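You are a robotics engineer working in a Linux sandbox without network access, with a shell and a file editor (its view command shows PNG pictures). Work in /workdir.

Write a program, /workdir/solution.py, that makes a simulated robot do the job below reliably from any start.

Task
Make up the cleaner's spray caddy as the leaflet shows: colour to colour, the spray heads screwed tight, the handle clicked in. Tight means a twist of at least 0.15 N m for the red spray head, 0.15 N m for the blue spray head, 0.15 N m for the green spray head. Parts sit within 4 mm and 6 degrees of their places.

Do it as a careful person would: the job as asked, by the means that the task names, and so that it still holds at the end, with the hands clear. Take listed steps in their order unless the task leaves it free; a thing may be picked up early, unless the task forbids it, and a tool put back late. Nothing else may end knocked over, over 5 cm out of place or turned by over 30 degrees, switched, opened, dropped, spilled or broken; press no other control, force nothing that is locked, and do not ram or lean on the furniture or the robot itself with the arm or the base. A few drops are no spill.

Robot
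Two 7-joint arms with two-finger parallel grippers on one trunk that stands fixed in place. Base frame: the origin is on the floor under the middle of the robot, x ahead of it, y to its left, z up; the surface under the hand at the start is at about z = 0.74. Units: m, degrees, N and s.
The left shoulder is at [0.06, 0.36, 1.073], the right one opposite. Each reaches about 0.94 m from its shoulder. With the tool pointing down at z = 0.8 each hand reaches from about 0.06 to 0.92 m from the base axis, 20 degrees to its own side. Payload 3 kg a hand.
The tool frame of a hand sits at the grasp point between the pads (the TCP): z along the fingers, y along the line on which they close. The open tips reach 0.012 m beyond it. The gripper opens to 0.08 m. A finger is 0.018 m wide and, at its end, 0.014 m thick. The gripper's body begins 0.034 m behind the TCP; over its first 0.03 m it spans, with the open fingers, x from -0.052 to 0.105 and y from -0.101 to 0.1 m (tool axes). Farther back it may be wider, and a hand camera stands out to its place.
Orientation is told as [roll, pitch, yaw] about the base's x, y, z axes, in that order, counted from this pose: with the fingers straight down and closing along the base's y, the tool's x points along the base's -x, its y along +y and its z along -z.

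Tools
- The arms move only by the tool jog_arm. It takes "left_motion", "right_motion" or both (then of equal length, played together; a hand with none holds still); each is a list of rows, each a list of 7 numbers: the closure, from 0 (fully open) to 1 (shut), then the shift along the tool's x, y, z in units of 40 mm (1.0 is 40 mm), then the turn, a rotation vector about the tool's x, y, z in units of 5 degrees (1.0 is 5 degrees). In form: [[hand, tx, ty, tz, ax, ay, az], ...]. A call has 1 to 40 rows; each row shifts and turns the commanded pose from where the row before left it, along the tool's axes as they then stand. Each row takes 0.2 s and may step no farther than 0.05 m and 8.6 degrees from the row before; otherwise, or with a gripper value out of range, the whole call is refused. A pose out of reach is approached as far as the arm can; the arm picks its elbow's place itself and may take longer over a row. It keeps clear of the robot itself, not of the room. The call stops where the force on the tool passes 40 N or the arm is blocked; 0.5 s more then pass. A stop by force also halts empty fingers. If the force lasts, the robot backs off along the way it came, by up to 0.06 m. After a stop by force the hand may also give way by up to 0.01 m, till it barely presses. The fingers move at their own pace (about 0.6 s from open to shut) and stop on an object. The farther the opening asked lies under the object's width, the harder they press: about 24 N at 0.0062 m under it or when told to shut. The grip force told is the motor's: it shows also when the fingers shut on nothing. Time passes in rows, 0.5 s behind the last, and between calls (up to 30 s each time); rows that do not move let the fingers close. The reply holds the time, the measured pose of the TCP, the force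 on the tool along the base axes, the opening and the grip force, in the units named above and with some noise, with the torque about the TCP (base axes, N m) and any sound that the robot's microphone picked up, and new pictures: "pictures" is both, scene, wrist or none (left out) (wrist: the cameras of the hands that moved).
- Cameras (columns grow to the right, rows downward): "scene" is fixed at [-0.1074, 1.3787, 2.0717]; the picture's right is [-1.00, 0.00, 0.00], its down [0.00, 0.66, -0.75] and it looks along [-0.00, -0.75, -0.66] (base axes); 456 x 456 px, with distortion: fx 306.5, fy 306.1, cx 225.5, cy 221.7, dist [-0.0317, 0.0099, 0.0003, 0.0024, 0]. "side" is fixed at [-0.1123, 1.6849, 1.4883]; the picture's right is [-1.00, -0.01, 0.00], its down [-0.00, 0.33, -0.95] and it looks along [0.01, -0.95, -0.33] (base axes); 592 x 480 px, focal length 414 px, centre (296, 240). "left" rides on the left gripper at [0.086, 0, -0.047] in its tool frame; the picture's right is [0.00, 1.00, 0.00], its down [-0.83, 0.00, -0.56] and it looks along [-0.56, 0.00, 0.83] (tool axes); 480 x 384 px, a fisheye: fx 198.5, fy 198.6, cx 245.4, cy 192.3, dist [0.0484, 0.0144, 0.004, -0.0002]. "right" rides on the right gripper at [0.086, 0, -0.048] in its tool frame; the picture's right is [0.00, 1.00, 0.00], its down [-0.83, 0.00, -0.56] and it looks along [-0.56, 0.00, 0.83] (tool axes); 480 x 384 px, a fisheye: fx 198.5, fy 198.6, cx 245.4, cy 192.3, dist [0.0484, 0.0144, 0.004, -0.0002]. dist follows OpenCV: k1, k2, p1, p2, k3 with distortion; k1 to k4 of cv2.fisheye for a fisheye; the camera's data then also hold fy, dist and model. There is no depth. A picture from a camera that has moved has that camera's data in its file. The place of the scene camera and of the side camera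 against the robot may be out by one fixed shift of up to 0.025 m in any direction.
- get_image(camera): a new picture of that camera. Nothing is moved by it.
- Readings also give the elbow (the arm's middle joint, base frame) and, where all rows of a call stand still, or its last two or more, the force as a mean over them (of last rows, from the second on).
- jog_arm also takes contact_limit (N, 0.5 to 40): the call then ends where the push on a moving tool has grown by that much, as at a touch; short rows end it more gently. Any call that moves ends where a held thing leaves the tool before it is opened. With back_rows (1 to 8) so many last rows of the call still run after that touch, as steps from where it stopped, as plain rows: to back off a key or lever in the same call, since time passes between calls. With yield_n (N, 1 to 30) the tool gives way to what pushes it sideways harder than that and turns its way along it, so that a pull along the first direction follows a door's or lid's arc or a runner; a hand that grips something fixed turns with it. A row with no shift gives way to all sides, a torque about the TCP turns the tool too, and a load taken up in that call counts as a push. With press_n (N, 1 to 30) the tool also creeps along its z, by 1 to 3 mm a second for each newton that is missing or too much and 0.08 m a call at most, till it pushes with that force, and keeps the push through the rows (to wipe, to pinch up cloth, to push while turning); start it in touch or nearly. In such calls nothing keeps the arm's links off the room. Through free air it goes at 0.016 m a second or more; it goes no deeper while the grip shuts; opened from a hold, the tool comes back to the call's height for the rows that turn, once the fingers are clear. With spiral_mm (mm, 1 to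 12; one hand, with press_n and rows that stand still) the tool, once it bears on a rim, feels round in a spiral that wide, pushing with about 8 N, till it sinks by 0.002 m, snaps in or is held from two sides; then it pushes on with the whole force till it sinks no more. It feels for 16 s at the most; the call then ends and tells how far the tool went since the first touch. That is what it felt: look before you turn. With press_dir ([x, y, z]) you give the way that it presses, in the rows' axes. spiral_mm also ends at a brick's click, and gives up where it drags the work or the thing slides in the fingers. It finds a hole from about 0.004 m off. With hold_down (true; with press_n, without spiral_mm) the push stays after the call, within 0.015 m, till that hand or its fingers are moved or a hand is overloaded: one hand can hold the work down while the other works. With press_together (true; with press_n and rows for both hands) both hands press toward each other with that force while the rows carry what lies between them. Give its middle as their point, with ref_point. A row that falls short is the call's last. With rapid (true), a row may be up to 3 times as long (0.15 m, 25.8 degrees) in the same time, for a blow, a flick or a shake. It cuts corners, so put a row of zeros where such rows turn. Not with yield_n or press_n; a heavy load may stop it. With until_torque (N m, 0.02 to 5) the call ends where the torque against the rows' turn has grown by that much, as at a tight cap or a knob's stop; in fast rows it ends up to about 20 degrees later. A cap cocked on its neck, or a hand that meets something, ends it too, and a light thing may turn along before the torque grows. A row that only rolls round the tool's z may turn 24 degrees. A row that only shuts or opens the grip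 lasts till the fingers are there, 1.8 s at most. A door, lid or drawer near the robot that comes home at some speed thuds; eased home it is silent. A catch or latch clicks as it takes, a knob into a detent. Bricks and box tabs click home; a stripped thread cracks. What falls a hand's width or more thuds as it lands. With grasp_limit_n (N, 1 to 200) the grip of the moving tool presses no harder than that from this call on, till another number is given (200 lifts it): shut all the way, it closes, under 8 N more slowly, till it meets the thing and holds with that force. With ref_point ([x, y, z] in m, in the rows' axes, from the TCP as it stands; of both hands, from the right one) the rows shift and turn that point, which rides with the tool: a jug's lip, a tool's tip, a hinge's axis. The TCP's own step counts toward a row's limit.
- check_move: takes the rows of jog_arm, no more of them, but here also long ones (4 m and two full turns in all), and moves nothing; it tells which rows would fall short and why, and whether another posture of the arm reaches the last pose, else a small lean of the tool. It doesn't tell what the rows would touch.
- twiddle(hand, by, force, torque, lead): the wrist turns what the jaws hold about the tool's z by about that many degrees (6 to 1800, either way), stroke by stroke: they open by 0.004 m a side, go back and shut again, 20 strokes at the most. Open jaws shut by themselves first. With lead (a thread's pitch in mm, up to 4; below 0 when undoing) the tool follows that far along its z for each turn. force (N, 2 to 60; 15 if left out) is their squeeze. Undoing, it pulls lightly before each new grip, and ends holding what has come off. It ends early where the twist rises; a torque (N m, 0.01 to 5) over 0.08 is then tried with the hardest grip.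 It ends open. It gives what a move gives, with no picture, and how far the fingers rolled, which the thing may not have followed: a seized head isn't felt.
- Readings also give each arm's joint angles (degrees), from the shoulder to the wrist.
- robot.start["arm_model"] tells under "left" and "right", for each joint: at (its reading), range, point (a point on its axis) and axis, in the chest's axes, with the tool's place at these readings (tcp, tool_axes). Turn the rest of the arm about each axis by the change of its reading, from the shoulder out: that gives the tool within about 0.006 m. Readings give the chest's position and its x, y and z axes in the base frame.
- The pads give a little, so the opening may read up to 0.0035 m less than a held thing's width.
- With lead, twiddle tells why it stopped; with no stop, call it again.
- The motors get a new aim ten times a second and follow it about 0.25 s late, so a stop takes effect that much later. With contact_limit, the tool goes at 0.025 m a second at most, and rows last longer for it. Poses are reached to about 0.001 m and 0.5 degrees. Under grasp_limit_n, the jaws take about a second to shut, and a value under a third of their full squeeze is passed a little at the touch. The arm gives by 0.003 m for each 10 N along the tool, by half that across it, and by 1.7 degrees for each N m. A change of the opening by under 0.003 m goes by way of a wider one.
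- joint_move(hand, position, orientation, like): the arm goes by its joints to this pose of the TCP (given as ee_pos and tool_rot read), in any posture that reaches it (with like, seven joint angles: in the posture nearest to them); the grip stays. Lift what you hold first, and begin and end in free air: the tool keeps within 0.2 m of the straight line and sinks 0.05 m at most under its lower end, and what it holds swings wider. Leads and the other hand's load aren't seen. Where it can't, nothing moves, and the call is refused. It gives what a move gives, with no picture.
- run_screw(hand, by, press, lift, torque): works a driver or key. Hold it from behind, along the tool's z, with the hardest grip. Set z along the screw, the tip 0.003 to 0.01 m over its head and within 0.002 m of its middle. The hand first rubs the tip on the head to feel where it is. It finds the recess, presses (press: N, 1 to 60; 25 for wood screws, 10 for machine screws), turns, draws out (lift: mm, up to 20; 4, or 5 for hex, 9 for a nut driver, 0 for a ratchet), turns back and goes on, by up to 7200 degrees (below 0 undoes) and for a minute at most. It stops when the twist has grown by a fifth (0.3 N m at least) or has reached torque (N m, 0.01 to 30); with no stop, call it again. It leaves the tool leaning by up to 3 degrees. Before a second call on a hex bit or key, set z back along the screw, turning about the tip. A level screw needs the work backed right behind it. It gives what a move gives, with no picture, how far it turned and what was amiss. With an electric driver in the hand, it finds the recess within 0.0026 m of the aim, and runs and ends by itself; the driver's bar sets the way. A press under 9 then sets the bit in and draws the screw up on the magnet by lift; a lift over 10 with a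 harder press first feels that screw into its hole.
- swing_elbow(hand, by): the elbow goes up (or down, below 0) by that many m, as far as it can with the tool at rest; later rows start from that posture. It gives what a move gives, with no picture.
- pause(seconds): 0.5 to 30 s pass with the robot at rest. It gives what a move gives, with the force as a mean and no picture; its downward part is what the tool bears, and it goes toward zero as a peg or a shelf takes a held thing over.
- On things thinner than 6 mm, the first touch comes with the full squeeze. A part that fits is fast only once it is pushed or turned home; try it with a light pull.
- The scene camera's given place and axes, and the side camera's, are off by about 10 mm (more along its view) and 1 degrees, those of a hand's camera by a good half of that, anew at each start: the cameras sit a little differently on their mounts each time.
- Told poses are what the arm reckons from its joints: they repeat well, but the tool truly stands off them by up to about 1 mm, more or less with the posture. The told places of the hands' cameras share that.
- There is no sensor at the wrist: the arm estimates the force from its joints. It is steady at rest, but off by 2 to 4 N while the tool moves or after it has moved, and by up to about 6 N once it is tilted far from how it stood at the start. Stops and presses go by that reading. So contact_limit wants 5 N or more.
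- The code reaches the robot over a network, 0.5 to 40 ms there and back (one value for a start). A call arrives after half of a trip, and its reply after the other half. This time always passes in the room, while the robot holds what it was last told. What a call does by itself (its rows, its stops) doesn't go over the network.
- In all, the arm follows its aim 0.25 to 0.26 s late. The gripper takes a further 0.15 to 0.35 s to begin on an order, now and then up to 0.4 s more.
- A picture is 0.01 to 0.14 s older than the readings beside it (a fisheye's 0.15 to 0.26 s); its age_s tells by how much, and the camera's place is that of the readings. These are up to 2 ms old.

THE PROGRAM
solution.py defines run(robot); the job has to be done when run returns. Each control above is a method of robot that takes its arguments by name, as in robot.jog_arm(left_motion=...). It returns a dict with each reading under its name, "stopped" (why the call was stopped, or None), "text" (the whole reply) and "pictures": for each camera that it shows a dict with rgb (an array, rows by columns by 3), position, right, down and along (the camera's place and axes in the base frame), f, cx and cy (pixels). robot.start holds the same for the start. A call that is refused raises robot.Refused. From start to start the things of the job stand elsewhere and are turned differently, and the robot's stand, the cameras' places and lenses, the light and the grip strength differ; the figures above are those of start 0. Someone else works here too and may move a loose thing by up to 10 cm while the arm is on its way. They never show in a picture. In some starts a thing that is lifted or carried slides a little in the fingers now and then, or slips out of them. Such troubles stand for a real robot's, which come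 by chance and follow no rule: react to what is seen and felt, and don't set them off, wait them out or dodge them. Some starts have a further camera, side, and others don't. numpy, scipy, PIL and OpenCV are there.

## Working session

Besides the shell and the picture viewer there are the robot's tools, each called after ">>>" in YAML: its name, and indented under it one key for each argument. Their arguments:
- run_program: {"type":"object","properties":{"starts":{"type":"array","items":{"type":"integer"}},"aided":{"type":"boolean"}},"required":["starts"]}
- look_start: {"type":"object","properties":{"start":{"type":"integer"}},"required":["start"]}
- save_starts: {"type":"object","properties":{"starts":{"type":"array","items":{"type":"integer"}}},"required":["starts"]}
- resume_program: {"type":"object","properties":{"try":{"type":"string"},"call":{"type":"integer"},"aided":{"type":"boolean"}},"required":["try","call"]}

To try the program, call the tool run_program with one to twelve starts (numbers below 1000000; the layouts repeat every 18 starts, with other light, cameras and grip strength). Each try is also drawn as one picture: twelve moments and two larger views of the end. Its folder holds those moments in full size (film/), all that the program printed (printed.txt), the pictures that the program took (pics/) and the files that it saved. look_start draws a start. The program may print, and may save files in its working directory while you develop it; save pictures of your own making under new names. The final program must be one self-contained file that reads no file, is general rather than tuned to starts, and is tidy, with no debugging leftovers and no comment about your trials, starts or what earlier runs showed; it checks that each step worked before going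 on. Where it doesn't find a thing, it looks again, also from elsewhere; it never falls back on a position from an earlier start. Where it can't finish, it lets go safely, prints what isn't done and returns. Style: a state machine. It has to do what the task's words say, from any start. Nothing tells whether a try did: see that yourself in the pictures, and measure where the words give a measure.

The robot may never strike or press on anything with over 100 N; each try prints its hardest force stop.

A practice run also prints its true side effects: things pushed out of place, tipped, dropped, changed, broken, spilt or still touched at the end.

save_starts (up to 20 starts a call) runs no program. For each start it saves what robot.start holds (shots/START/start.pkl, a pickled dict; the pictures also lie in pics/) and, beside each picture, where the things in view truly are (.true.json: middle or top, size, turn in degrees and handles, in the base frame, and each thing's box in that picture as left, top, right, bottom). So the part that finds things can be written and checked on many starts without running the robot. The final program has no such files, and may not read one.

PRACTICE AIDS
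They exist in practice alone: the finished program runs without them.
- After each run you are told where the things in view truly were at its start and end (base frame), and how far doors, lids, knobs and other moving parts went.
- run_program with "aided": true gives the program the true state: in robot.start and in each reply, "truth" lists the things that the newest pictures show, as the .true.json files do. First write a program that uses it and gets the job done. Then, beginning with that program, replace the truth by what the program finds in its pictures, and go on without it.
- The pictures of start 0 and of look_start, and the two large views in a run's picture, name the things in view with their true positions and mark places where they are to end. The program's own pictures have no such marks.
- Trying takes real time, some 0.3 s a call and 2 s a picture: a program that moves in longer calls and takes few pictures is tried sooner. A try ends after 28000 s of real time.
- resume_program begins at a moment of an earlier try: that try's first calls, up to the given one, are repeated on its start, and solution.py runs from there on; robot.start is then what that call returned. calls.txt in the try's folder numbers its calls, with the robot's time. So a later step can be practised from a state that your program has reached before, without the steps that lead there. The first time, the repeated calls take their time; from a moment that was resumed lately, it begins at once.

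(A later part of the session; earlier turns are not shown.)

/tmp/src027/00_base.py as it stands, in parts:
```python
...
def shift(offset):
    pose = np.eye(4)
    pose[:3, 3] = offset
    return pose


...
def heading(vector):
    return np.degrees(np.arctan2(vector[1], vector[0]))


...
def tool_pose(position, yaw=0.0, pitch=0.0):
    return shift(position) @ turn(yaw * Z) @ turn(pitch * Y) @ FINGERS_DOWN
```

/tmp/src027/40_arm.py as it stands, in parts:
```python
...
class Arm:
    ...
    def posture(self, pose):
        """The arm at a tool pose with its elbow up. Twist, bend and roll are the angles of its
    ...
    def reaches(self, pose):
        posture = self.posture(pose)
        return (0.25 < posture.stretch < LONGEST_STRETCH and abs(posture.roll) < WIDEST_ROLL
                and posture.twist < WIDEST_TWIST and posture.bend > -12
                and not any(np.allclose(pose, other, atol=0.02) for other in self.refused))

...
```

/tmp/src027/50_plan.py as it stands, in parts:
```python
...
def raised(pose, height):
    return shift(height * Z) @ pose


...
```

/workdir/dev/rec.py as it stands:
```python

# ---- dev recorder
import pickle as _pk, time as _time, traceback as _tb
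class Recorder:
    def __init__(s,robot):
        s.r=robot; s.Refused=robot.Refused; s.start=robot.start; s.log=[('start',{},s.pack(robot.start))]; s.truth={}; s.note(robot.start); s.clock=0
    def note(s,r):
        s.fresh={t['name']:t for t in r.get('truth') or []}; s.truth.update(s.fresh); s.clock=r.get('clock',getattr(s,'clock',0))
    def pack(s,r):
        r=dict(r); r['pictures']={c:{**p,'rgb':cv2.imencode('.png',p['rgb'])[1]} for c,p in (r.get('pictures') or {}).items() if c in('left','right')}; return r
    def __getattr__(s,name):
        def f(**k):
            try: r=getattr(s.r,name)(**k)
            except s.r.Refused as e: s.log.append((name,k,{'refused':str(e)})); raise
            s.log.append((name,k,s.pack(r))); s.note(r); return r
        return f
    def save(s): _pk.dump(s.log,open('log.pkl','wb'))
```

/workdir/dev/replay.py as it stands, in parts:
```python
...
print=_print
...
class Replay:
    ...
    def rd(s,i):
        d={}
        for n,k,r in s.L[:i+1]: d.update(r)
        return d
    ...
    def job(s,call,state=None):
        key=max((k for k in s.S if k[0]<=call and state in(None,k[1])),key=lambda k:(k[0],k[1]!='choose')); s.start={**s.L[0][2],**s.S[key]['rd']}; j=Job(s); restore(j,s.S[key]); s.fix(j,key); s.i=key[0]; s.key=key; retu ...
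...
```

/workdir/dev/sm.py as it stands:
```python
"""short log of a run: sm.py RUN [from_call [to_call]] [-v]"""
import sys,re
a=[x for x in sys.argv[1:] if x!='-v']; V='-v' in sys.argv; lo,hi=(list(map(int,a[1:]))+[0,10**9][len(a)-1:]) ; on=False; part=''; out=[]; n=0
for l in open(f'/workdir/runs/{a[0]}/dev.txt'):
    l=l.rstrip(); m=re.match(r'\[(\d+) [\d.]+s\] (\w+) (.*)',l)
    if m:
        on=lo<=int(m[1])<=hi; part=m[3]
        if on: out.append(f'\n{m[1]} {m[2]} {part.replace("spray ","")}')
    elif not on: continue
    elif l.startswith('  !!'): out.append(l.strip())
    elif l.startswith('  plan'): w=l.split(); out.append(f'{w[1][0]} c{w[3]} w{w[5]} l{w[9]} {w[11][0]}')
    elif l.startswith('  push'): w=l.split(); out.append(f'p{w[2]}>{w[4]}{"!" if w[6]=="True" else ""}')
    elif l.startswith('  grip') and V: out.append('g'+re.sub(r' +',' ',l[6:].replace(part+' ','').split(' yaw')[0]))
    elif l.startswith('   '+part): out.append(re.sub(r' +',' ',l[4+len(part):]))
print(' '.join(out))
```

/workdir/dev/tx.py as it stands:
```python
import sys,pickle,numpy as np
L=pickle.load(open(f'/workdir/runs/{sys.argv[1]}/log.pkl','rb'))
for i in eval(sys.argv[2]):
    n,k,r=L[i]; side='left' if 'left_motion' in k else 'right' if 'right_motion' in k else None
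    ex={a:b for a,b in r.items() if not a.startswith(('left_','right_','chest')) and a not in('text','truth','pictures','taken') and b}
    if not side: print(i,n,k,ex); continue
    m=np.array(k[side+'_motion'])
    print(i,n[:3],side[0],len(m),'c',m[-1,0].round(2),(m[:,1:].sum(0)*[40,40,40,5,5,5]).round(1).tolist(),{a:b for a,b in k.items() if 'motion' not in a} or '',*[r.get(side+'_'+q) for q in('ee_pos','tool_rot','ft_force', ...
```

```bash
cd /workdir; cat dev/src/50_plan.py dev/src/60_kit.py
```

```text
# ---------------------------------------------------------------------------------- planning

APPROACH = 0.055  # the straight way along the fingers into and out of a grasp
HOVER = 0.025  # how high over its hole or the table a thing is lined up
LEAST_GAP, AMPLE_GAP = -MM, 25 * MM  # shapes and clutter are drawn a little too big

Option = namedtuple("Option", "cost pose")
Plan = namedtuple("Plan", "cost arm grasp start end final")


class Grasp:
    """The tool's pose in the frame of the thing that it holds, with a `cost` for using it.

    The jaws come `play` mm wider than the thing and, where room is short, turned by `skew`: they
    square the thing up as they close. `fits` tells whether a thing held so can be put in its
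    place, and `slide` how far it is left to slide down its hole by itself.
    """

    def __init__(self, tool, width, cost=0.0, play=16, skew=0, fits=True, slide=0):
        self.tool, self.width, self.cost = tool, width * MM, cost
        self.taking = turn(skew * Z, tool[:3, 3]) @ tool
        self.opening = min((width + play) * MM, FULL_OPENING)
        self.skew, self.fits, self.slide = skew, fits, slide * MM


def grasps(point, closing, width, pitches, short=0, sides=(1, -1), up=Z, **kind):
    """Grasps at a point (mm) from the side `up`, pitched either way about the line on which the
    jaws close, with the camera on either side. The TCP stays `short` mm before the point."""
    found = []
    for pitch, side in itertools.product(np.unique([pitches, np.negative(pitches)]), sides):
        tool = shift(short * MM * up)
        tool[:3, :3] = np.c_[np.cross(up, side * closing), side * closing, -up]
        found.append(Grasp(shift(np.multiply(point, MM)) @ turn(pitch * closing) @ tool, width, **kind))
    return found


def lying_grasps(points, closing, width, height, pitches=(0, 20, 45), ups=(Y, -Y), cost=1.0, **kind):
    """Grasps for a thing that lies with the points `height` mm over the table, which the
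    fingertips just clear."""
    found = []
    for point, pitch, up in itertools.product(points, pitches, ups):
        short = max(12 + (3.3 + 9 * np.sin(np.radians(pitch)) - height) / np.cos(np.radians(pitch)), height - 20)
        found += grasps(point, closing, width, [pitch], short, up=up, cost=cost, play=10, **kind)
    return found


def backed_off(tool, distance=APPROACH):
    return tool @ shift(-distance * Z)


def raised(pose, height):
    return shift(height * Z) @ pose


def twins(shape, pose):
    """The poses in which a shape looks the same. A round one first has its x turned level."""
    if not shape.period and pose[2, 2] < 0.9:
        pose = pose @ turn((heading(pose[2, :2]) - 90) * Z)
    return [pose @ turn(angle * Z) for angle in range(0, 360, shape.period or 15)]


class Obstacles:
    """Points on all that the hand and its load have to keep clear of."""

    def __init__(self, things, clutter=np.zeros((0, 3)), wall=np.inf):
        self.wall = wall
        points = np.vstack([clutter, *(carry(thing.pose, thing.shape.cloud) for thing in things)])
        self.points = points[np.argsort(points[:, 2])]
        self.tree = cKDTree(self.points)

    def gap(self, solids, pose):
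        """How near solids at a pose come to the points, up to AMPLE_GAP."""

        def within(points, low, high):
            for axis in range(3):
                values = points[:, axis]
                points = points[(values > low[axis] - AMPLE_GAP) & (values < high[axis] + AMPLE_GAP)]
            return points

        corners = carry(pose, np.vstack([solid.corners for solid in solids]))
        first = np.searchsorted(self.points[:, 2], corners[:, 2].min() - AMPLE_GAP)
        near = carry(inverse(pose), within(self.points[first:], corners.min(axis=0), corners.max(axis=0)))
        if not len(near):
            return AMPLE_GAP
        return min(solid.distance(within(near, *solid.bounds)).min(initial=AMPLE_GAP) for solid in solids)

    def clearance(self, solids, pose):
        """Like `gap`, with the table and the wall counted in."""
        corners = carry(pose, np.vstack([solid.corners for solid in solids]))
        room = min(corners[:, 2].min() - TABLE - 3 * MM, self.wall - corners[:, 0].max())
        return room if room < LEAST_GAP else min(room, self.gap(solids, pose))

    def arm_clearance(self, arm, tool, opening, load=None):
        posture = arm.posture(tool)
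        forearm = np.linspace(posture.wrist, posture.elbow, 8)[:4]
        gaps = [min(self.tree.query(forearm, distance_upper_bound=0.1)[0].min(),
                    forearm[:, 2].min() - TABLE) - 0.065,
                self.clearance(hand_solids(round(opening / MM)), tool)]
        if load:
            gaps.append(self.clearance(load.thing.shape.solids, tool @ load.grip))
        return min(gaps)

    def effort(self, arm, tool, opening, lift):
        """The cost of a grasp or release with the tool here; infinite where it cannot be done."""
        lean = angle_between(tool[:3, 2], -Z)
        ends = [tool, backed_off(tool), raised(tool, lift)]
        if lean > 62 or not all(arm.reaches(pose) for pose in ends):
            return np.inf
        gap = AMPLE_GAP
        for pose in ends + [backed_off(tool, APPROACH / 2)]:
            gap = min(gap, self.arm_clearance(arm, pose, opening))
            if gap < LEAST_GAP:
                return np.inf
        stretch, twisted, bend, roll, *_ = arm.posture(ends[2])
        strain = (ramp(stretch, 0.68, 0.72) + ramp(stretch, 0.34, 0.27) + ramp(twisted, 70, 130)
                  + 3 * ramp(bend, 10, -10) + ramp(abs(roll), 130, 160))
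        return lean / 40 + 7 * MM / (gap - 2 * LEAST_GAP) + stretch + strain

    def route(self, arm, goal):
        """The rows of a free way for the hand and its load: straight, or up, across and down."""
        start = arm.aim

        def clearance(pose):
            return self.arm_clearance(arm, pose, arm.opening, arm.load)

        ends = [(pose[:3, 3], clearance(pose)) for pose in (start, goal)]

        def free(pose):
            needed = min(AMPLE_GAP, *(gap + 0.25 * max(0, np.linalg.norm(pose[:3, 3] - end) - 0.1)
                                      + 0.3 * np.linalg.norm((pose[:3, 3] - end)[:2]) for end, gap in ends))
            return clearance(pose) > needed - 1.5 * MM

        if ends[1][1] > 2 * LEAST_GAP:
            for spare, height in itertools.product((0, 0.04, 0.1), np.arange(0.8, 1.2, 0.04)):
                tops = [arm.drawn_in(raised(pose, max(0, height - pose[2, 3])), spare) for pose in (start, goal)]
                legs = list(zip([start, *tops], [*tops, goal]))
                poses = [pose for leg in legs for pose in arm.line(*leg, step=0.02)]
                if (max(arm.posture(pose).stretch for pose in poses) < LONGEST_STRETCH + 3 * MM
                        and all(free(pose) for pose in poses)):
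                    pace = 0.03 if arm.load else 0.045
                    return [pose for a, b in legs if not np.allclose(a, b)
                            for pose in [*arm.line(a, b, pace), b]] or [goal]
        raise Trouble(f"there is no free way for the {arm.side} hand")

    def resting_places(self, shape):
        """Poses in which a shape can be left on the table, with room around it, where both arms get to."""
        spots = lattice(np.arange(0.44, 0.7, 0.02), np.arange(-0.15, 0.45, 0.02), [TABLE]).reshape(-1, 3)
        room = self.tree.query(spots)[0]
        worth = np.minimum(room, 0.14) - 0.15 * np.linalg.norm(spots[:, :2] - (0.55, 0.15), axis=1)
        chosen = []
        for index in np.argsort(-worth):
            if room[index] > 0.06 and all(np.linalg.norm(spots[index] - spot) > 0.1 for spot in chosen):
                chosen.append(spots[index])
        upright = [(yaw, shape.rests[0]) for yaw in range(0, shape.period or 1, 45) if shape.stands]
        lying = list(itertools.product(range(0, 360, 45), shape.rests[1:]))
        poses = [shift(spot) @ turn(yaw * Z) @ rest for spot in chosen[:2] for yaw, rest in upright + lying]
        return [pose for pose in poses if self.gap(shape.solids, pose) > 0.01]


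def options(part, holds, pose, lift, arms, obstacles, final=False):
    """For each arm and grasp, the best twin of a pose to take the part from or to leave it in."""
    found = {}
    for twin, grasp in itertools.product(twins(part.shape, pose), holds):
        tool = raised(twin @ grasp.tool, grasp.slide) if final else twin @ grasp.taking
        if abs(tool[2, 1]) > (0.72 if part.shape.period else 0.3) or tool[2, 2] > 0 or (final and not grasp.fits):
            continue
        for arm in arms:
            cost = obstacles.effort(arm, tool, grasp.opening, lift) + grasp.cost / 2 + abs(tool[2, 1])
            if cost < found.get((arm, grasp), Option(np.inf, None)).cost:
                found[arm, grasp] = Option(cost, twin)
    return found


def plan_rest(arm, obstacles):
    """Where on the table an arm can best leave its load, else where it took it from."""
    thing, grasp, grip, origin = arm.load
    found = [Option(obstacles.effort(arm, twin @ inverse(grip), grasp.opening, HOVER) - twin[2, 2], twin)
             for pose in obstacles.resting_places(thing.shape) for twin in twins(thing.shape, pose)]
    return min([Option(np.inf, origin), *found], key=lambda option: option.cost).pose


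def plan_move(part, lift, place, arms, obstacles):
    """The next move of a part: to its place, or else to the table, to be taken anew from there.

    None if no grasp leads on.
    """
    starts = options(part, part.grasps, part.pose, lift, arms, obstacles)
    ends = options(part, part.grasps, place, part.depth + HOVER, arms, obstacles, final=True)

    def plans(final):
        return [Plan(starts[key].cost + ends[key].cost, *key, starts[key].pose, ends[key].pose, final)
                for key in starts if key in ends]

    @lru_cache(maxsize=None)
    def stops():
        easiest = [grasp for _, grasp in sorted(starts, key=lambda key: starts[key].cost)[:20]]
        holds = [grasp for grasp in part.grasps if grasp in easiest or grasp.cost <= 1]
        return [options(part, holds, pose, HOVER, arms, obstacles)
                for pose in obstacles.resting_places(part.shape)]

    found = plans(True)
    for enough in (7, 14, np.inf):
        if not starts or any(plan.cost < enough for plan in found):
            break
        onward, ends = ends, {}
        for stop in stops():
            rest = min((stop[key].cost + onward[key].cost for key in stop if key in onward), default=np.inf)
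            for key, option in stop.items():
                if option.cost + rest < ends.get(key, Option(np.inf, None)).cost:
                    ends[key] = Option(option.cost + rest, option.pose)
        found += plans(False)
    return min(found, key=lambda plan: plan.cost, default=None)


def plan_pull(thing, holds, drawback, arms, around, for_hand):
    """The free pull over the table that leaves a thing at the pose with the least drawback, or None."""
    pulls = lattice(np.arange(-0.3, 0.15, 0.015), np.arange(-0.2, 0.21, 0.02), [0]).reshape(-1, 3)
    gains = [drawback(thing.pose) - drawback(shift(pull) @ thing.pose) - 0.1 * np.linalg.norm(pull) for pull in pulls]
    gap = around.gap(thing.shape.solids, thing.pose)

    def effort(arm, grasp, pose):
        return grasp.cost + for_hand.effort(arm, pose @ grasp.tool, grasp.opening, 0)

    hands = [Plan(effort(*hand, thing.pose), *hand, thing.pose, None, False) for hand in itertools.product(arms, holds)]
    hands = sorted((plan for plan in hands if plan.cost < np.inf), key=lambda plan: plan.cost)[:40]
    for index in np.argsort(gains)[::-1]:
        if gains[index] < 0.015 or not hands:
            break
        steps = np.linspace(0 * Z, pulls[index], 9)
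        way = [shift(step) @ thing.pose for step in steps]
        if all(around.gap(thing.shape.solids, pose) > min(0.015, gap - MM + 0.1 * np.linalg.norm(step))
               for step, pose in zip(steps, way)):
            for plan in hands:
                if all(effort(plan.arm, plan.grasp, pose) < plan.cost + 3 for pose in way[::-1]):
                    return plan._replace(end=way[-1])
    return None


def plan_drag(part, arms, obstacles):
    """How the shut fingertips, set on top of a part, can draw it into the open. None if they cannot."""
    skin = carry(part.pose, part.shape.skin)
    tops = skin[part.shape.normals @ part.pose[2, :3] > 0.7]
    costs = 30 * (np.linalg.norm((tops - skin.mean(axis=0))[:, :2], axis=1) + tops[:, 2] - TABLE)
    itself, holds = Obstacles([part]), []
    for index in [costs.argmin(), *spread_out(tops, 4)]:
        top = skin[np.linalg.norm((skin - tops[index])[:, :2], axis=1) < 8 * MM]
        point = [*top.mean(axis=0)[:2], top[:, 2].max() + 8 * MM]
        tools = [backed_off(tool_pose(point, yaw, pitch), 12 * MM)
                 for yaw in range(0, 360, 20) for pitch in range(-60, 61, 15)]
        holds += [Grasp(inverse(part.pose) @ tool, 0, costs[index], play=0)
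                  for tool in tools if itself.gap(hand_solids(0), tool) > LEAST_GAP]

    def drawback(pose):
        middle = part.at(pose).middle
        distance = min(np.linalg.norm((middle - arm.shoulder)[:2]) for arm in arms)
        return max(distance, 0.68) + max(0.42 - middle[0], 0) - min(obstacles.tree.query(middle)[0], 0.11)

    return plan_pull(part, holds, drawback, arms, obstacles, obstacles)

# ----------------------------------------------------------------------------------- the kit

THREAD_PITCH, THREAD_TURN = 3 * MM, 736  # a spray head turns so many degrees till it is tight
NOZZLE_AHEAD = -90  # in the caddy's frame

BOTTLE_GRASPS = [
    *grasps((0, 0, 103), X, 52, [0]),
    *grasps((0, 0, 99), X, 52, [15, 30, 45], short=7),
    *lying_grasps([(0, 0, z) for z in (30, 60, 90)], X, 52, 26, ups=[Y])]
REFILL_GRASPS = [
    *grasps((0, 0, 117), X, 11, [0]),
    *grasps((0, 0, 114), X, 11, [15, 30, 45], short=6.2),
    *lying_grasps([(0, 0, 78)], X, 17, 10.5, ups=[Y]),
    *lying_grasps([(0, 0, 113)], X, 11, 13.5, ups=[Y], pitches=[0], cost=2),
    *lying_grasps([(0, 0, 20), (0, 0, 45)], X, 6, 5.5, ups=[Y], pitches=[0, 20], cost=5)]
HEAD_GRASPS = [
    *grasps((0, 0, 49), Y, 24, [0, 15, 30, 40], sides=[1]),
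    *grasps((0, 0, 49), Y, 24, [0, 15, 30, 40], sides=[-1], cost=1.5),
    # by the body, where there is little room
    *(grasp for x, skew in itertools.product((-10, 12, 32), (0, -20, 20, -35, 35))
      for grasp in grasps((x, 0, 50), Y, 24, [0, 20, 35, 45, 52], cost=1.1 + abs(skew) / 10,
                          play=16 + 0.6 * abs(skew), skew=skew, fits=False)),
    *grasps((-10, 0, 47), Y, 24, [70, 90, 110], cost=1, fits=False),
    # from end to end, which can stand a lying head up
    *grasps((14, 0, 47), X, 74, [0, 30, 48, 67, 82, 97], short=8, fits=False),
    *grasps((14, 0, 47), X, 74, [15, 38, 43, 112, 120, 128, 136], short=8, cost=0.5, fits=False),
    # by the collar, or from top to bottom, as it lies
    *(grasp for angle in (-10, 0, 10)
      for grasp in grasps((0, 0, 4), carry(turn(angle * Z), X), 33, [97, 112, 120, 128, 136],
                          short=5, cost=1 + abs(angle) / 20, play=9, fits=False)),
    *grasps((0, 0, 8), Y, 33, [90, 120, 150, 180], cost=1.5, play=10, fits=False),
    *lying_grasps([(0, 0, 29)], Z, 58, 14, cost=2, fits=False)]
HANDLE_GRASPS = [
    *(grasp for x in (-45, 45) for grasp in grasps((x, 0, 136), Y, 17.5, [0, 15, 30])),
    *(grasp for x in (-55, 55) for grasp in grasps((x, 0, 90), X, 14, [45], short=14)),
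    *grasps((0, 0, 136), Y, 17.5, [0, 30], cost=2, fits=False),
    *(grasp for x, closing in itertools.product((-55, 55), (X, Y))
      for grasp in grasps((x, 0, 10), closing, 14, [120, 135, 155, 180], cost=1, fits=False)),
    *(grasp for x in (-55, 55) for grasp in grasps((x, 0, 70), Y, 14, [60, 90, 120], cost=2, fits=False)),
    *lying_grasps(box((-55, 55), [0], (30, 65, 100)), X, 14, 8),
    *lying_grasps(box((-28, 0, 28), [0], [134]), Z, 20, 9)]
SQUEEGEE_GRASPS = [
    *(grasp for x in (-42, -25, 0, 25, 42)
      for grasp in grasps((x, 0, 97), Y, 8.5, [0, 8, 15, 30], short=5, cost=abs(x) / 60)),
    *(grasp for x in (-42, -15, 15, 42)
      for grasp in grasps((x, 0, 100), Y, 8.5, [0, 15], short=6, cost=3, slide=18)),
    *grasps((0, 0, 62), X, 22, [45], short=17),
    *lying_grasps(box([0], [0], (15, 35, 55, 76)), X, 22, 5.6),
    *lying_grasps(box((-40, -24, 24, 40), [0], [100.5]), Z, 23, 5, pitches=[0], cost=3)]
BRUSH_GRASPS = [
    *grasps((0, 0, 121), X, 25, [0, 15, 30]),
    *grasps((0, 0, 70), X, 16, [45], short=12),
    *lying_grasps(box([0], [0], (20, 45, 72)), X, 16, 8.5, ups=[Y]),
    *lying_grasps([(0, 0, 119)], X, 25, 13, ups=[Y], pitches=[0, 20], cost=3)]
CADDY_GRASPS = grasps((-55, -41, 30), X, 55, [0, 15]) + grasps((55, -41, 30), X, 55, [0, 15])
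SCREWING_GRASPS = grasps((0, 0, 49), Y, 24, [0])


class Part(Thing):
    """A thing that goes into the caddy.

    `site` is its pose in the caddy's frame when it has been let down by `depth` into its hole,
    `travel` how much farther its `fastening` takes it, and `onto` the parts that it goes into.
    """

    def __init__(self, name, shape, holds, site, depth, onto=(), fastening=None, travel=0, yaw=0):
        super().__init__(name, shape)
        itself = Obstacles([self.at(np.eye(4))])
        self.grasps = [grasp for grasp in holds
                       if itself.gap(hand_solids(round(grasp.opening / MM)), grasp.taking) > MM]
        self.onto, self.fastening = onto, fastening
        self.site = shift(np.multiply(site, MM)) @ turn(yaw * Z)
        self.depth, self.travel = depth * MM, travel * MM
        self.placed = self.fastened = False
        self.turned = 0.0
        self.snags = 0  # how often no grasp was found

    @property
    def done(self):
        return self.placed and (self.fastened or not self.fastening)


def kit():
    """The parts for each step of the leaflet."""
    bottles, refills, heads = [], [], []
    for colour, pocket in POCKETS.items():
        bottles.append(Part(f"{colour} bottle", bottle_shape(colour), BOTTLE_GRASPS, (*pocket, 6), 36))
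        refills.append(Part(f"{colour} refill", refill_shape(colour), REFILL_GRASPS, (*pocket, 39), 100,
                            onto=[bottles[-1]]))
        heads.append(Part(f"{colour} spray head", head_shape(colour), HEAD_GRASPS, (*pocket, 131), 24,
                          onto=[bottles[-1], refills[-1]], fastening="thread", travel=6,
                          yaw=NOZZLE_AHEAD + THREAD_TURN))
    return [bottles, refills, heads,
            [Part("handle", HANDLE, HANDLE_GRASPS, (*HANDLE_SITE, 12), 30, fastening="catch")],
            [Part("squeegee", SQUEEGEE, SQUEEGEE_GRASPS, (*SQUEEGEE_SITE, 6), 36),
             Part("brush", BRUSH, BRUSH_GRASPS, (*BRUSH_SITE, 6), 36)]]


class Bench:
    """What is known of the things on the table."""

    def __init__(self):
        self.caddy, self.steps = Thing("caddy", CADDY), kit()
        self.parts = [part for step in self.steps for part in step]
        self.leaflets, self.clutter = [], np.zeros((0, 3))

    def known(self, *but):
        return [thing for thing in [self.caddy, *self.parts] if thing.pose is not None and thing not in but]

    def obstacles(self, *but):
        wall = min((leaflet.pose[0, 3] for leaflet in self.leaflets), default=np.inf) + LEAFLET_TO_WALL
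        return Obstacles(self.known(*but) + self.leaflets, self.clutter, wall)

    def move_caddy(self, pose):
        for part in self.parts:
            if part.placed:
                part.pose = pose @ inverse(self.caddy.pose) @ part.pose
        self.caddy.pose = pose

    def place_of(self, part):
        """Where a part goes: its site, centred on the parts that it goes into."""
        place = self.caddy.pose @ part.site
        if part.onto:
            place[:2, 3] = np.mean([carry(base.pose, base.shape.height * Z) for base in part.onto], axis=0)[:2]
        return place

    def misfit(self, part):
        """How far a part is to the side of and above its final place, and how far it leans."""
        place = self.caddy.pose @ raised(part.site, -part.travel)
        x, y, z = carry(inverse(place) @ part.pose, part.shape.height / 2 * Z)
        return np.hypot(x, y), z - part.shape.height / 2, part.lean

    def sits(self, part):
        aside, above, lean = self.misfit(part)
        askew = heading((inverse(self.caddy.pose @ part.site) @ part.pose)[:3, 0])
        if part.fastening == "thread" and not part.turned and abs(askew) > 4:
            return False  # the thread starts as the head is set down, so its nozzle would end askew
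        return aside < 3.5 * MM and lean < 5 and -4 * MM < above < 3.5 * MM + part.travel * (not part.fastened)

    def track(self, thing, views, freedom, needed=0.45):
        """Fit a thing near where it is thought to be. Returns its pose, or None if it is not there."""
        others, best = self.known(thing), None
        for reaches in ((4, 3, 2, 2), (10, 7, 5, 3, 2, 2)):
            trial = thing.at(thing.pose)
            share = fit(trial, views, freedom, others, reaches)
            if share > needed and not has_gone(trial, views, others):
                best, needed = trial.pose, share + 0.05
        return best

    def track_caddy(self, views):
        pose = self.track(self.caddy, views, [10, 10, 0.7, 0, 0, 10], needed=0.54)
        if pose is not None:
            self.move_caddy(pose)
        return pose is not None

    def find_caddy(self, views):
        if not self.track_caddy(views):
            score, pose = search(self.caddy, views, [part for part in self.known(self.caddy) if not part.placed])
            if pose is not None:
                self.move_caddy(pose)
            if not self.track_caddy(views):
                raise Trouble("the caddy is not to be seen")

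    def confirm(self, part, views):
        """See whether a part sits in its place, and note that."""
        pose = self.track(part, views, [3, 3, 6, 3, 3, 5])
        if pose is not None:
            part.pose = pose
        part.placed = pose is not None and self.sits(part)
        part.fastened &= part.placed
        return part.placed

    def review(self, views):
        """Check the parts that are thought to be in, as far as they still show."""
        covered = [part.onto[-1] for part in self.known(self.caddy)
                   if part.fastening == "thread" and self.misfit(part)[0] < 0.01]
        for part in self.known(self.caddy, *covered):
            if part.placed or self.misfit(part)[0] < 0.01:
                self.confirm(part, views)

    def find_parts(self, views, handled):
        """Find the loose parts, and map what else stands on the table.

        The part last `handled` may have fallen into its place. Returns the points that want a
        closer look: where a part is hard to make out, has fallen over or was last seen.
        """
        last = {part: part.pose for part in self.parts if not part.placed}
        for part in last:
            part.pose = None
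        doubts = {}
        for needed, part in itertools.product((SURE_MATCH, GOOD_MATCH), last):
            if part.pose is None:
                hints = [] if last[part] is None else [last[part]]
                if part is handled:
                    hints.append(self.caddy.pose @ part.site)
                score, pose = search(part, views, self.known(), hints)
                doubts[part] = [pose] if 0.3 < score < SURE_MATCH else []
                if score <= needed:
                    doubts[part] += hints[:1]
                    continue
                part.pose = pose
                if part is handled and part.lean > 10:
                    doubts[part] = [pose]
        for part, pose in last.items():
            if part.pose is None and pose is not None:  # it may be in its place, under another part
                part.pose = pose
                if not self.sits(part) or has_gone(part, views, self.known(part)):
                    part.pose = None
            part.placed = part.pose is not None and self.sits(part)
        self.leaflets = leaflets(views, self.known())
        self.clutter = low_clutter(views, self.known() + self.leaflets)
        return [part.at(pose).middle for part, poses in doubts.items() for pose in poses]

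    def strain(self, caddy_pose, arms):
        """By how much the caddy at a pose stands too far off for the work that is left."""
        excess = [-np.inf]
        for part in self.parts:
            if not part.done:
                site = (caddy_pose @ part.site)[:3, 3]
                source = part.middle if part.shape.rack else site  # what cannot stand cannot change hands
                arm = min(arms, key=lambda arm: np.linalg.norm(source - arm.shoulder))
                excess.append(np.linalg.norm((site - arm.shoulder)[:2]) - (0.775 if part.shape.period else 0.82))
        return max(excess)

    def plan_fetch(self, arms):
        """How the caddy can be pulled within reach, or None."""
        around = self.obstacles(self.caddy, *(part for part in self.parts if part.placed))
        return plan_pull(self.caddy, CADDY_GRASPS, lambda pose: max(self.strain(pose, arms), -0.03),
                         arms, around, self.obstacles(self.caddy))
```

```bash
cd /workdir; cat dev/hooks.py; cat dev/build.py; cat dev/env.py; cat dev/s2.py; cat dev/replay.py; ls runs | tail -14
```

```text
# ---- dev hooks
_NAME={'handle':'black carrying handle','squeegee':'small yellow squeegee','brush':'keyboard brush','caddy':'spray caddy'}
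_tn=lambda n: _NAME.get(n,n.replace('bottle','label bottle'))
_CAP=7.9; _DEV=[]; _SNAP={}; _print=print
def print(*a):
    t=' '.join(map(str,a)); _DEV.append('  > '+t)
    if not t.startswith('The ') or 'made up' in t: _print(t)
def dlog(*a): _DEV.append(' '.join(str(np.round(x,1)) if isinstance(x,np.ndarray) else f'{x:.3f}' if isinstance(x,float) else str(x) for x in a))
def snapshot(job):
    b=job.bench; P=b.parts; gi=lambda t,g:(t.grasps if t in P else CADDY_GRASPS)
    def gd(g): return dict(vars(g))
    pl=job.plan
    return dict(arms=[dict(mount=a.mount,told_mount=a.told_mount,bias=a.bias,aim=a.aim,closure=a.closure,refused=list(a.refused),load=a.load and (a.load.thing.name,gd(a.load.grasp),a.load.grip,a.load.origin)) for a in job.arms],
      arm=job.arms.index(job.arm),caddy=b.caddy.pose,parts=[{k:v for k,v in vars(p).items() if k in('pose','placed','fastened','turned','snags')} for p in P],leaflets=[l.pose for l in b.leaflets],clutter=b.clutter,
      part=job.part and P.index(job.part),plan=pl and (pl.cost,job.arms.index(pl.arm),gd(pl.grasp),pl.start,pl.end,pl.final),calibrated=job.calibrated,rd={k:v for k,v in job.arm.readings.items() if k not in('pictures','truth')})
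def restore(job,s):
    b=job.bench; P=b.parts; b.caddy.pose=s['caddy']; b.clutter=s['clutter']; b.leaflets=[Thing('leaflet',LEAFLET,l) for l in s['leaflets']]
    def G(d): g=Grasp.__new__(Grasp); vars(g).update(d); return g
    for p,d in zip(P,s['parts']): vars(p).update(d)
    for a,d in zip(job.arms,s['arms']):
        vars(a).update(d); l=d['load']
        if l: a.load=Load([t for t in [b.caddy,*P] if t.name==l[0]][0],G(l[1]),l[2],l[3])
    job.arm=job.arms[s['arm']]; job.part=None if s['part'] is None else P[s['part']]; pl=s['plan']; job.plan=pl and Plan(pl[0],job.arms[pl[1]],G(pl[2]),*pl[3:]); job.calibrated=s['calibrated']
def _err(R,t):
    u=R.truth.get(_tn(t.name))
    if not u or t.pose is None: return ''
    return f"{t.name} err {np.round((t.middle-u['centre'])/MM,1)} tilt {t.lean:.1f}/{u['tilt']} yaw {heading(t.pose[:3,0]):.1f}/{wrap(u['yaw']-90*('head' in t.name)):.1f} foot {u['foot_top_z'][0]}"
def hook(job,R):
    def wrap_state(n,f):
        def g():
            _SNAP[len(R.log)-1,n]=snapshot(job); t0=_time.process_time()
            if n=='survey' and job.troubles[job.part]>_CAP: raise Exception('dev cap')
            if n!='choose': dlog(f'[{len(R.log)-1} {R.clock}s] {n.upper()}',job.part and job.part.name)
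            try: return f()
            except Trouble as e: dlog(f'  !! [{len(R.log)-1}]',e); raise
            finally:
                if n=='pick' and job.plan: pl=job.plan; dlog('  plan',pl.arm.side,f'cost {pl.cost:.1f} w {pl.grasp.width/MM:.0f} skew {pl.grasp.skew} lean {angle_between((pl.start@pl.grasp.tool)[:3,2],-Z):.0f} final {pl.final} opening {job.arm.opening}')
                if n in('survey','inspect'):
                    for t in job.bench.known():
                        if _err(R,t): dlog('  ',_err(R,t))
                elif n!='choose' and job.part and _err(R,job.part): dlog('  ',_err(R,job.part))
        return g
    for s in State:
        n=s.name.lower()
        if n!='end': setattr(job,n,wrap_state(n,getattr(job,n)))
    wg=job.watch_grip
    def watch(view,*a):
        g=job.arm.load.grip; r=wg(view,*a); d=job.arm.load.grip@inverse(g); dlog(f'  grip [{len(R.log)-1}]',d[:3,3]/MM,rotation_of(d),_err(R,job.arm.load.thing)); return r
    job.watch_grip=watch
    for a in job.arms:
        def push(offset,force,*r,_p=a.push,_a=a,**k):
            p0=_a.pose; res=_p(offset,force,*r,**k); dlog(f'  push [{len(R.log)-1}] {np.linalg.norm(offset)/MM:.1f} went {apart(p0,_a.pose)[0]/MM:.1f} hit {res} z {_a.pose[2,3]:.4f} F',_a.reading('ft_force')); return res
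        a.push=push
def run(robot):
    R=Recorder(robot); t0=_time.time(); first=State.SURVEY
    if _RESUME: R.start={**_RESUME[1]['rd'],**R.start,'pictures':{c:dict(position=0*X,right=X,down=Y,along=Z) for c in('left','right')}}
    job=Job(R)
    if _RESUME: restore(job,_RESUME[1]); first=State[_RESUME[0].upper()]
    hook(job,R)
    try: _MAIN(job,R) if '_MAIN' in globals() else job.run(first)
    except Exception: print(_tb.format_exc()[-(9 if 'dev cap' in _tb.format_exc() else 500):]); dlog(_tb.format_exc())
    for i,(n,k,r) in enumerate(R.log):
        if r.get('heard'): dlog('heard',i,r.get('heard'))
    dlog('calls',len(R.log),'clock',R.clock,'real',round(_time.time()-t0))
    R.save(); open('dev.txt','w').write('\n'.join(_DEV)+'\n'); _pk.dump(_SNAP,open('snap.pkl','wb'))
"""build.py final | dev [RUNDIR CALL STATE] [-x extra.py]"""
import sys,glob,pickle,base64,zlib
a=sys.argv[1:]; extra=''
if '-x' in a: i=a.index('-x'); extra=open(a[i+1]).read(); a=a[:i]
src='\n\n\n'.join(open(f).read().strip('\n') for f in sorted(glob.glob('/workdir/dev/src/*.py')))+'\n'
if a[0]=='dev':
    src+=open('/workdir/dev/rec.py').read()+open('/workdir/dev/hooks.py').read()
    if len(a)>1:
        s=pickle.load(open(f'/workdir/runs/{a[1]}/after.pkl','rb')) if a[2]=='after' else pickle.load(open(f'/workdir/runs/{a[1]}/snap.pkl','rb'))[int(a[2]),a[3]]
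        src+=f"\nimport base64 as _b,zlib as _z\n_RESUME=_pk.loads(_z.decompress(_b.b64decode({base64.b64encode(zlib.compress(pickle.dumps((a[3],s))))!r})))\n"
    else: src+='\n_RESUME=None\n'
    src+=extra
compile(src,'s','exec'); open('/workdir/solution.py','w').write(src)
import glob,sys,time,pickle
sys.path.insert(0,'/workdir/dev')
for _f in sorted(glob.glob('/workdir/dev/src/*.py')): exec(compile(open(_f).read(),_f,'exec'))
from mont import mont
import logs
np.set_printoptions(precision=2,suppress=True,linewidth=170)
class FakeArm:
    def __init__(s,side): s.side=side; s.mount=np.eye(4)
    def set(s,rd):
        r,p,y=rd[s.side+'_tool_rot']; s.pose=tool_pose(rd[s.side+'_ee_pos'],y,p)@turn(-r*X); s.opening=rd[s.side+'_gripper_width']; return s
def views_of(V,arms): return [View(v['pic'],arms[v['side']].set(v['rd']),()) for v in V]
COL=('red','blue','green')
SH={'spray caddy':CADDY,'keyboard brush':BRUSH,'small yellow squeegee':SQUEEGEE,'black carrying handle':HANDLE}
for c in COL: SH[c+' label bottle']=bottle_shape(c); SH[c+' refill']=refill_shape(c); SH[c+' spray head']=head_shape(c)
def true_thing(t):
    sh=SH[t['name']]; R=turn((t['yaw']-90*('head' in t['name']))*Z)
    P=shift(t['centre'])@R@shift(-sh.middle); P[2,3]=t['foot_top_z'][0]
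    return Thing(t['name'],sh,P)
def draw(v,things,centre=None,half=60,sc=3,edges=False):
    im=np.clip(v.colours*170,0,255).astype(np.uint8)
    if centre is None: o=np.zeros(2); size=v.size
    else: o=(v.project(centre)-half).round(); size=np.array([2*half,2*half])
    M=np.array([[sc,0,-o[0]*sc+(sc-1)/2],[0,sc,-o[1]*sc+(sc-1)/2]],float); im=cv2.warpAffine(im,M,tuple((size*sc).astype(int)),flags=cv2.INTER_CUBIC)
    for t in things:
        for paint,p,n in v.outlines(t,[u for u in things if u is not t]):
            for q in (v.project(p)@M[:,:2].T+M[:,2]).round().astype(int):
                if sc>2: cv2.circle(im,tuple(q),1,(0,255,255),-1)
                elif 0<=q[0]<im.shape[1] and 0<=q[1]<im.shape[0]: im[q[1],q[0]]=(0,255,255)
    return np.ascontiguousarray(im[::-1,::-1])
def d6(a,b): return np.r_[(a[:3,3]-b[:3,3])/MM,rotation_of(a@inverse(b))]
def old_views(run,arms):
    S=pickle.load(open(f'/workdir/runs/{run}/shots.pkl','rb')); out=[]
    for p in S:
        a=arms[p['cam']]
        if 'pose' in p: a.pose=shift(p['pose'][0]); a.pose[:3,:3]=p['pose'][1]
        a.opening=p.get('width',.08); v=View(p,a); v.tag=p['tag']; v.truth={t['name']:t for t in p.get('truth') or []}; out.append(v)
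    return out
def scene(s):
    V,T=logs.load(f'/workdir/runs/012_start{s}'); arms={k:FakeArm(k) for k in('left','right')}
    for k,m in pickle.load(open(f'/workdir/runs/012_start{s}/mount.pkl','rb')).items(): arms[k].mount=m
    return views_of(V,arms),T
NAME={'handle':'black carrying handle','squeegee':'small yellow squeegee','brush':'keyboard brush','caddy':'spray caddy'}
tn=lambda n: NAME.get(n,n.replace('bottle','label bottle'))
def bench_of(s,upto=None):
    L=pickle.load(open(f'/workdir/runs/012_start{s}/log.pkl','rb')); rd=L[0][2]
    arms=[Arm(None,k,rd) for k in('left','right')]; b=Bench()
    b.caddy.pose,P,Lf,b.clutter=pickle.load(open(f'/workdir/runs/012_start{s}/bench.pkl','rb'))
    for p,q in zip(b.parts,P): p.pose=q
    b.leaflets=[Thing('leaflet',LEAFLET,l) for l in Lf]
    for p in b.parts:
        if upto is None or p.name==upto: break
        p.pose=raised(b.place_of(p),-p.travel); p.placed=p.fastened=True
    return b,arms,p
def why(b,arms,p,pose=None,lift=.025,n=8):
    pose=p.pose if pose is None else pose; out=[]; O=b.obstacles(p)
    obs={t.name:Obstacles([t],np.zeros((0,3))) for t in b.known(p)+b.leaflets[:1]}; obs['clutter']=Obstacles([],b.clutter)
    if len(b.leaflets)>1: obs['leaflet2']=Obstacles(b.leaflets[1:],np.zeros((0,3)))
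    for tw in twins(p.shape,pose):
      for i,g in enumerate(p.grasps):
        tool=tw@g.taking; lean=angle_between(tool[:3,2],-Z)
        if lean>62 or abs(tool[2,1])>.5: continue
        H=hand_solids(round(g.opening/MM)); ends=[tool,backed_off(tool),raised(tool,lift)]
        gaps=[(o.gap([h],e),k,j,ie) for k,o in obs.items() for j,h in enumerate(H) for ie,e in enumerate(ends)]+[(min(carry(tool,h.corners)[:,2].min() for h in H)-TABLE,'table',0,0),(b.obstacles().wall-max(carry(e,h.corners)[:,0].max() for h in H for e in ends),'wall',0,0)]
        m=min(gaps)
        out.append((min(m[0],.71-min(max(a.posture(e).stretch for e in ends) for a in arms)),f'g{i} w{g.width/MM:.0f} lean {lean:.0f} gap {m[0]/MM:.1f} {m[1:]} '+' '.join(f"{a.side[0]}: st {max(a.posture(e).stretch for e in ends):.3f} roll {a.posture(tool).roll:.0f} ac {[round(float(O.arm_clearance(a,e,g.opening))/MM) for e in ends+[backed_off(tool,.0275)]]}" for a in arms[:1])))
    for _,t in sorted(out,reverse=True)[:n]: print('   ',t)
def draw_met(v,t,others,half=120,sc=3,centre=None):
    c=t.middle if centre is None else centre; im=np.ascontiguousarray(draw(v,[],c,half,sc)[::-1,::-1]); o=(v.project(c)-half).round()
    im=(255*(im/255)**.7).astype(np.uint8)
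    P,bold,off,mer,sl,w=v.measure(t,others,3); lee=np.maximum(1.2,.8*MM*np.linalg.norm(sl,axis=1))
    for q,b,f,m,l in zip(((v.project(P)-o)*sc+(sc-1)/2).round().astype(int),bold,off,mer,lee):
        cv2.circle(im,tuple(q),1 if not b else 2,(255,0,0) if m<.15 else (0,255,0) if abs(f)<l else (255,255,0),-1)
    return np.ascontiguousarray(im[::-1,::-1])
"""replay the last survey of runs and plan the next pick"""
from replay import *
def last_survey(run,k=-1):
    R=Replay(run); keys=sorted(R.S); c=[c for c,s in keys if s=='survey' and c<len(R.L)-9][k]; end=min([k for k,_ in keys if k>c]+[len(R.L)-1]); j=R.job(c,'survey'); b=j.bench
    V=R.views(j,c,end); b.find_caddy(V); b.review(V); D=b.find_parts(V,j.part); j.arm=V[-1].arm
    for a in j.arms: a.aim=a.pose; a.closure=0.0
    return R,j,V,D,R.truth(end)
if __name__=='__main__':
  for run in eval(sys.argv[1]):
    t0=time.time(); R,j,V,D,T=last_survey(run,int((sys.argv+[-1])[2])); b=j.bench; t=j.part; s=f'{run} {t.name} {time.time()-t0:.0f}s doubts {len(D)} '
    for p in b.parts:
        e=np.inf if p.pose is None else np.linalg.norm(p.middle-T[tn(p.name)]['centre'])/MM
        if e>2 or p is t: s+=f'| {p.name} {e:.1f} tilt {T[tn(p.name)]["tilt"]} '
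    t0=time.time(); pickle.dump(snapshot(j),open(f'/workdir/runs/{run}/after.pkl','wb'))
    try: p=plan_move(t,HOVER,b.place_of(t),j.arms,b.obstacles(t)); s+=f"| {'F' if p.final else 'a'}{p.cost:.0f} w{p.grasp.width/MM:.0f}"
    except AttributeError: s+=f'| X{len(options(t,t.grasps,t.pose,HOVER,j.arms,b.obstacles(t)))}'
    print(s,f'{time.time()-t0:.0f}s',flush=True)
from env import *
exec(open('/workdir/dev/rec.py').read()); exec(open('/workdir/dev/hooks.py').read())
print=_print
class Done(Exception): pass
class Replay:
    class Refused(Exception): pass
    def __init__(s,run,call=0):
        s.L=pickle.load(open(f'/workdir/runs/{run}/log.pkl','rb')); s.S=pickle.load(open(f'/workdir/runs/{run}/snap.pkl','rb')); s.run=run; s.i=call; s.start=s.L[0][2]; s.stop=10**9
    def reply(s,i):
        r=dict(s.L[i][2]); r['pictures']={c:{**p,'rgb':cv2.imdecode(p['rgb'],1)} for c,p in (r.get('pictures') or {}).items()}; return r
    def rd(s,i):
        d={}
        for n,k,r in s.L[:i+1]: d.update(r)
        return d
    def truth(s,i): return {t['name']:t for n,k,r in s.L[:i+1] for t in r.get('truth') or []}
    def job(s,call,state=None):
        key=max((k for k in s.S if k[0]<=call and state in(None,k[1])),key=lambda k:(k[0],k[1]!='choose')); s.start={**s.L[0][2],**s.S[key]['rd']}; j=Job(s); restore(j,s.S[key]); s.fix(j,key); s.i=key[0]; s.key=key; return j
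    def fix(s,j,key):
        if 'bias' not in s.S[key]['arms'][0]:
            for a,m in zip(j.arms,pickle.load(open(f'/workdir/runs/{s.run}/setting.pkl','rb'))): a.adjust(*m)
    def view(s,j,i):
        c=s.L[i][1]['camera']; a=j.arms[c=='right']; a.readings.update(s.rd(i)); a.check_load() if a.holds() else 0; return View(s.reply(i)['pictures'][c],a,j.bench.known())
    def views(s,j,a,b): return [s.view(j,i) for i in range(a,min(b+1,len(s.L))) if s.L[i][0]=='get_image']
    def __getattr__(s,name):
        def f(**k):
            s.i+=1
            if s.i>s.stop or s.L[s.i][0]!=name: raise Done(s.i,name)
            return s.reply(s.i)
        return f
026_start51
026_start52
027_start49
027_start53
027_start54
027_start55
027_start56
027_start57
027_start58
027_start59
027_start60
027_start61
027_start62
027_start63
```

```bash
cd /workdir; python3 dev/sm.py 027_start61 | tail -30 | cut -c1-200; python3 dev/tx.py 027_start61 "range(152,156)" j | cut -c1-300
```

```text
0 SURVEY None 
42 PICK red bottle p45.0>44.9 r c1.7 w52 l0 T err [0.3 0.3 0.4] tilt 0.3/0 yaw -116.1/64.0 foot 0.765 
53 PUT_IN red bottle p52.0>50.8 err [-0.1 0.1 1.2] tilt 0.1/0 yaw 147.6/-32.0 foot 0.746 
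64 PICK blue bottle p45.0>45.0 l c1.5 w52 l0 T err [-1. -0.2 15.2] tilt 0.2/0 yaw 82.7/83.0 foot 0.75 
76 PUT_IN blue bottle p52.0>49.9 err [-0.6 0.6 1.4] tilt 0.2/0 yaw 57.6/58.0 foot 0.746 
89 PICK green bottle p45.0>44.7 r c1.5 w52 l0 T err [0.5 0.8 1. ] tilt 0.3/0 yaw -50.6/-141.0 foot 0.765 
100 PUT_IN green bottle !! [101] the green bottle has slipped out of the fingers err [ 82.8 -50.6 139.8] tilt 0.3/90 yaw -127.3/39.0 foot 0.74 
101 RECOVER green bottle err [ 82.8 -50.6 40.7] tilt 0.3/90 yaw -127.3/39.0 foot 0.74 
103 SURVEY green bottle !! [154] the left arm did not get there: a pose was out of reach err [-0.1 0.6 0. ] tilt 90.0/90 yaw -115.7/39.0 foot 0.74 
154 RECOVER green bottle err [-0.1 0.6 0. ] tilt 90.0/90 yaw -115.7/39.0 foot 0.74 
155 SURVEY green bottle !! [206] the left arm did not get there: a pose was out of reach err [-0.2 0.4 -0.1] tilt 90.0/90 yaw -115.7/39.0 foot 0.74 
206 RECOVER green bottle err [-0.2 0.4 -0.1] tilt 90.0/90 yaw -115.7/39.0 foot 0.74 
207 SURVEY green bottle !! [257] the left arm did not get there: a pose was out of reach err [-0.2 0.7 -0.1] tilt 90.0/90 yaw -115.8/39.0 foot 0.74 
257 RECOVER green bottle err [-0.2 0.7 -0.1] tilt 90.0/90 yaw -115.8/39.0 foot 0.74 
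258 SURVEY green bottle !! [308] the left arm did not get there: a pose was out of reach err [-0.2 0.6 0.1] tilt 90.0/90 yaw -115.7/39.0 foot 0.74 
308 RECOVER green bottle err [-0.2 0.6 0.1] tilt 90.0/90 yaw -115.7/39.0 foot 0.74 
309 SURVEY green bottle !! [360] the left arm did not get there: a pose was out of reach err [-0.2 0.4 -0.1] tilt 90.0/90 yaw -115.7/39.0 foot 0.74 
360 RECOVER green bottle err [-0.2 0.4 -0.1] tilt 90.0/90 yaw -115.7/39.0 foot 0.74 
361 SURVEY green bottle !! [412] the left arm did not get there: a pose was out of reach err [-0.1 0.6 -0. ] tilt 90.0/90 yaw -115.8/39.0 foot 0.74 
412 RECOVER green bottle err [-0.1 0.6 -0. ] tilt 90.0/90 yaw -115.8/39.0 foot 0.74 
413 SURVEY green bottle !! [463] the left arm did not get there: a pose was out of reach err [-0.1 0.5 0. ] tilt 90.0/90 yaw -115.7/39.0 foot 0.74 
463 RECOVER green bottle err [-0.1 0.5 0. ] tilt 90.0/90 yaw -115.7/39.0 foot 0.74
152 get_image {'camera': 'left'} {}
153 swing_elbow {'hand': 'left', 'by': 0.08789704895253436} {'clock': 305.7}
154 jog l 16 c 0.0 [27.0, 67.4, -9.1, 9.6, -9.6, 90.0]  [0.3039, 0.2367, 0.9703] [-1.6, -14.0, -59.2] [-1.6, 1.7, -0.2] [-0.32, -0.19, 0.28] 0.0799 [-37.5, -98.5, 63.3, 173.8, 78.6, 102.7, -88.2] ['row 11 (row 11: joint 2, 4 at its end (1 is at the shoulder); short by 0.005 m and 5.0 degrees)', [120
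155 jog l 3 c 0.0 [0.0, 0.0, -55.0, 0.0, 0.0, 0.0]  [0.2982, 0.2489, 1.0244] [-1.7, -14.1, -59.0] [-0.9, 0.9, -1.1] [-0.12, -0.12, 0.12] 0.0799 [-36.0, -89.4, 47.3, 170.6, 61.9, 96.8, -86.6] [[140.0, -210.0]]
```

```bash
cd /workdir/dev; cat > t10.py <<'E'
from replay import *
R=Replay('027_start61'); j=R.job(154,'recover'); a=j.arms[0]; point=np.array([.336,.171,.766])
for yaw, pitch in ((60, 0), (-30, -15), (-90, 20), (-160, 0)):
    turned = tool_pose(point, heading(point - a.shoulder) + yaw * a.outward, pitch)
    pose = turned @ shift([0.026, 0, -0.2]); pose=raised(pose, max(0, 0.97 - pose[2, 3]))
    p=a.posture(pose); print(pose[:3,3],np.round(p[:4],3),a.reaches(pose))
for i in range(140,156):
    r=R.rd(i); print(i,R.L[i][0],r['left_ee_pos'],r['left_tool_rot'],r['left_joint angles'])
E
OMP_NUM_THREADS=1 python3 t10.py
```

```text
[0.31 0.16 0.97] [  0.26   0.    46.04 109.01] True
[0.3  0.24 0.97] [ 0.17 14.88 42.57 -7.41] False
[0.31 0.13 0.97] [  0.29  24.36  53.02 -13.42] True
[0.36 0.16 0.97] [   0.29    0.     44.18 -116.42] True
140 jog_arm [0.359, 0.5204, 1.1002] [0.1, 0.2, 0.1] [-41.0, -40.0, 11.2, 150.4, 7.5, 69.4, -34.9]
141 get_image [0.359, 0.5204, 1.1002] [0.1, 0.2, 0.1] [-41.0, -40.0, 11.2, 150.4, 7.5, 69.4, -34.9]
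142 jog_arm [0.359, 0.5204, 1.1002] [0.1, 0.2, 0.1] [-41.0, -40.0, 11.2, 150.4, 7.5, 69.4, -34.9]
143 get_image [0.359, 0.5204, 1.1002] [0.1, 0.2, 0.1] [-41.0, -40.0, 11.2, 150.4, 7.5, 69.4, -34.9]
144 jog_arm [0.359, 0.5204, 1.1002] [0.1, 0.2, 0.1] [-41.0, -40.0, 11.2, 150.4, 7.5, 69.4, -34.9]
145 get_image [0.359, 0.5204, 1.1002] [0.1, 0.2, 0.1] [-41.0, -40.0, 11.2, 150.4, 7.5, 69.4, -34.9]
146 jog_arm [0.359, 0.5204, 1.1002] [0.1, 0.2, 0.1] [-41.0, -40.0, 11.2, 150.4, 7.5, 69.4, -34.9]
147 get_image [0.359, 0.5204, 1.1002] [0.1, 0.2, 0.1] [-41.0, -40.0, 11.2, 150.4, 7.5, 69.4, -34.9]
148 jog_arm [0.359, 0.5204, 1.1002] [0.1, 0.2, 0.1] [-41.0, -40.0, 11.2, 150.4, 7.5, 69.4, -34.9]
149 get_image [0.359, 0.5204, 1.1002] [0.1, 0.2, 0.1] [-41.0, -40.0, 11.2, 150.4, 7.5, 69.4, -34.9]
150 jog_arm [0.3591, 0.5203, 1.1002] [0.1, 0.2, 0.1] [-41.0, -40.0, 11.2, 150.4, 7.5, 69.4, -34.9]
151 jog_arm [0.3117, 0.1606, 0.9699] [0.0, 0.1, 25.5] [-14.6, -53.7, 57.4, 162.7, 49.0, 64.2, 27.1]
152 get_image [0.3117, 0.1606, 0.9699] [0.0, 0.1, 25.5] [-14.6, -53.7, 57.4, 162.7, 49.0, 64.2, 27.1]
153 swing_elbow [0.312, 0.1607, 0.97] [0.1, 0.1, 25.5] [22.9, -33.7, 17.6, 166.1, 13.2, 47.3, 54.2]
154 jog_arm [0.3039, 0.2367, 0.9703] [-1.6, -14.0, -59.2] [-37.5, -98.5, 63.3, 173.8, 78.6, 102.7, -88.2]
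155 jog_arm [0.2982, 0.2489, 1.0244] [-1.7, -14.1, -59.0] [-36.0, -89.4, 47.3, 170.6, 61.9, 96.8, -86.6]
```

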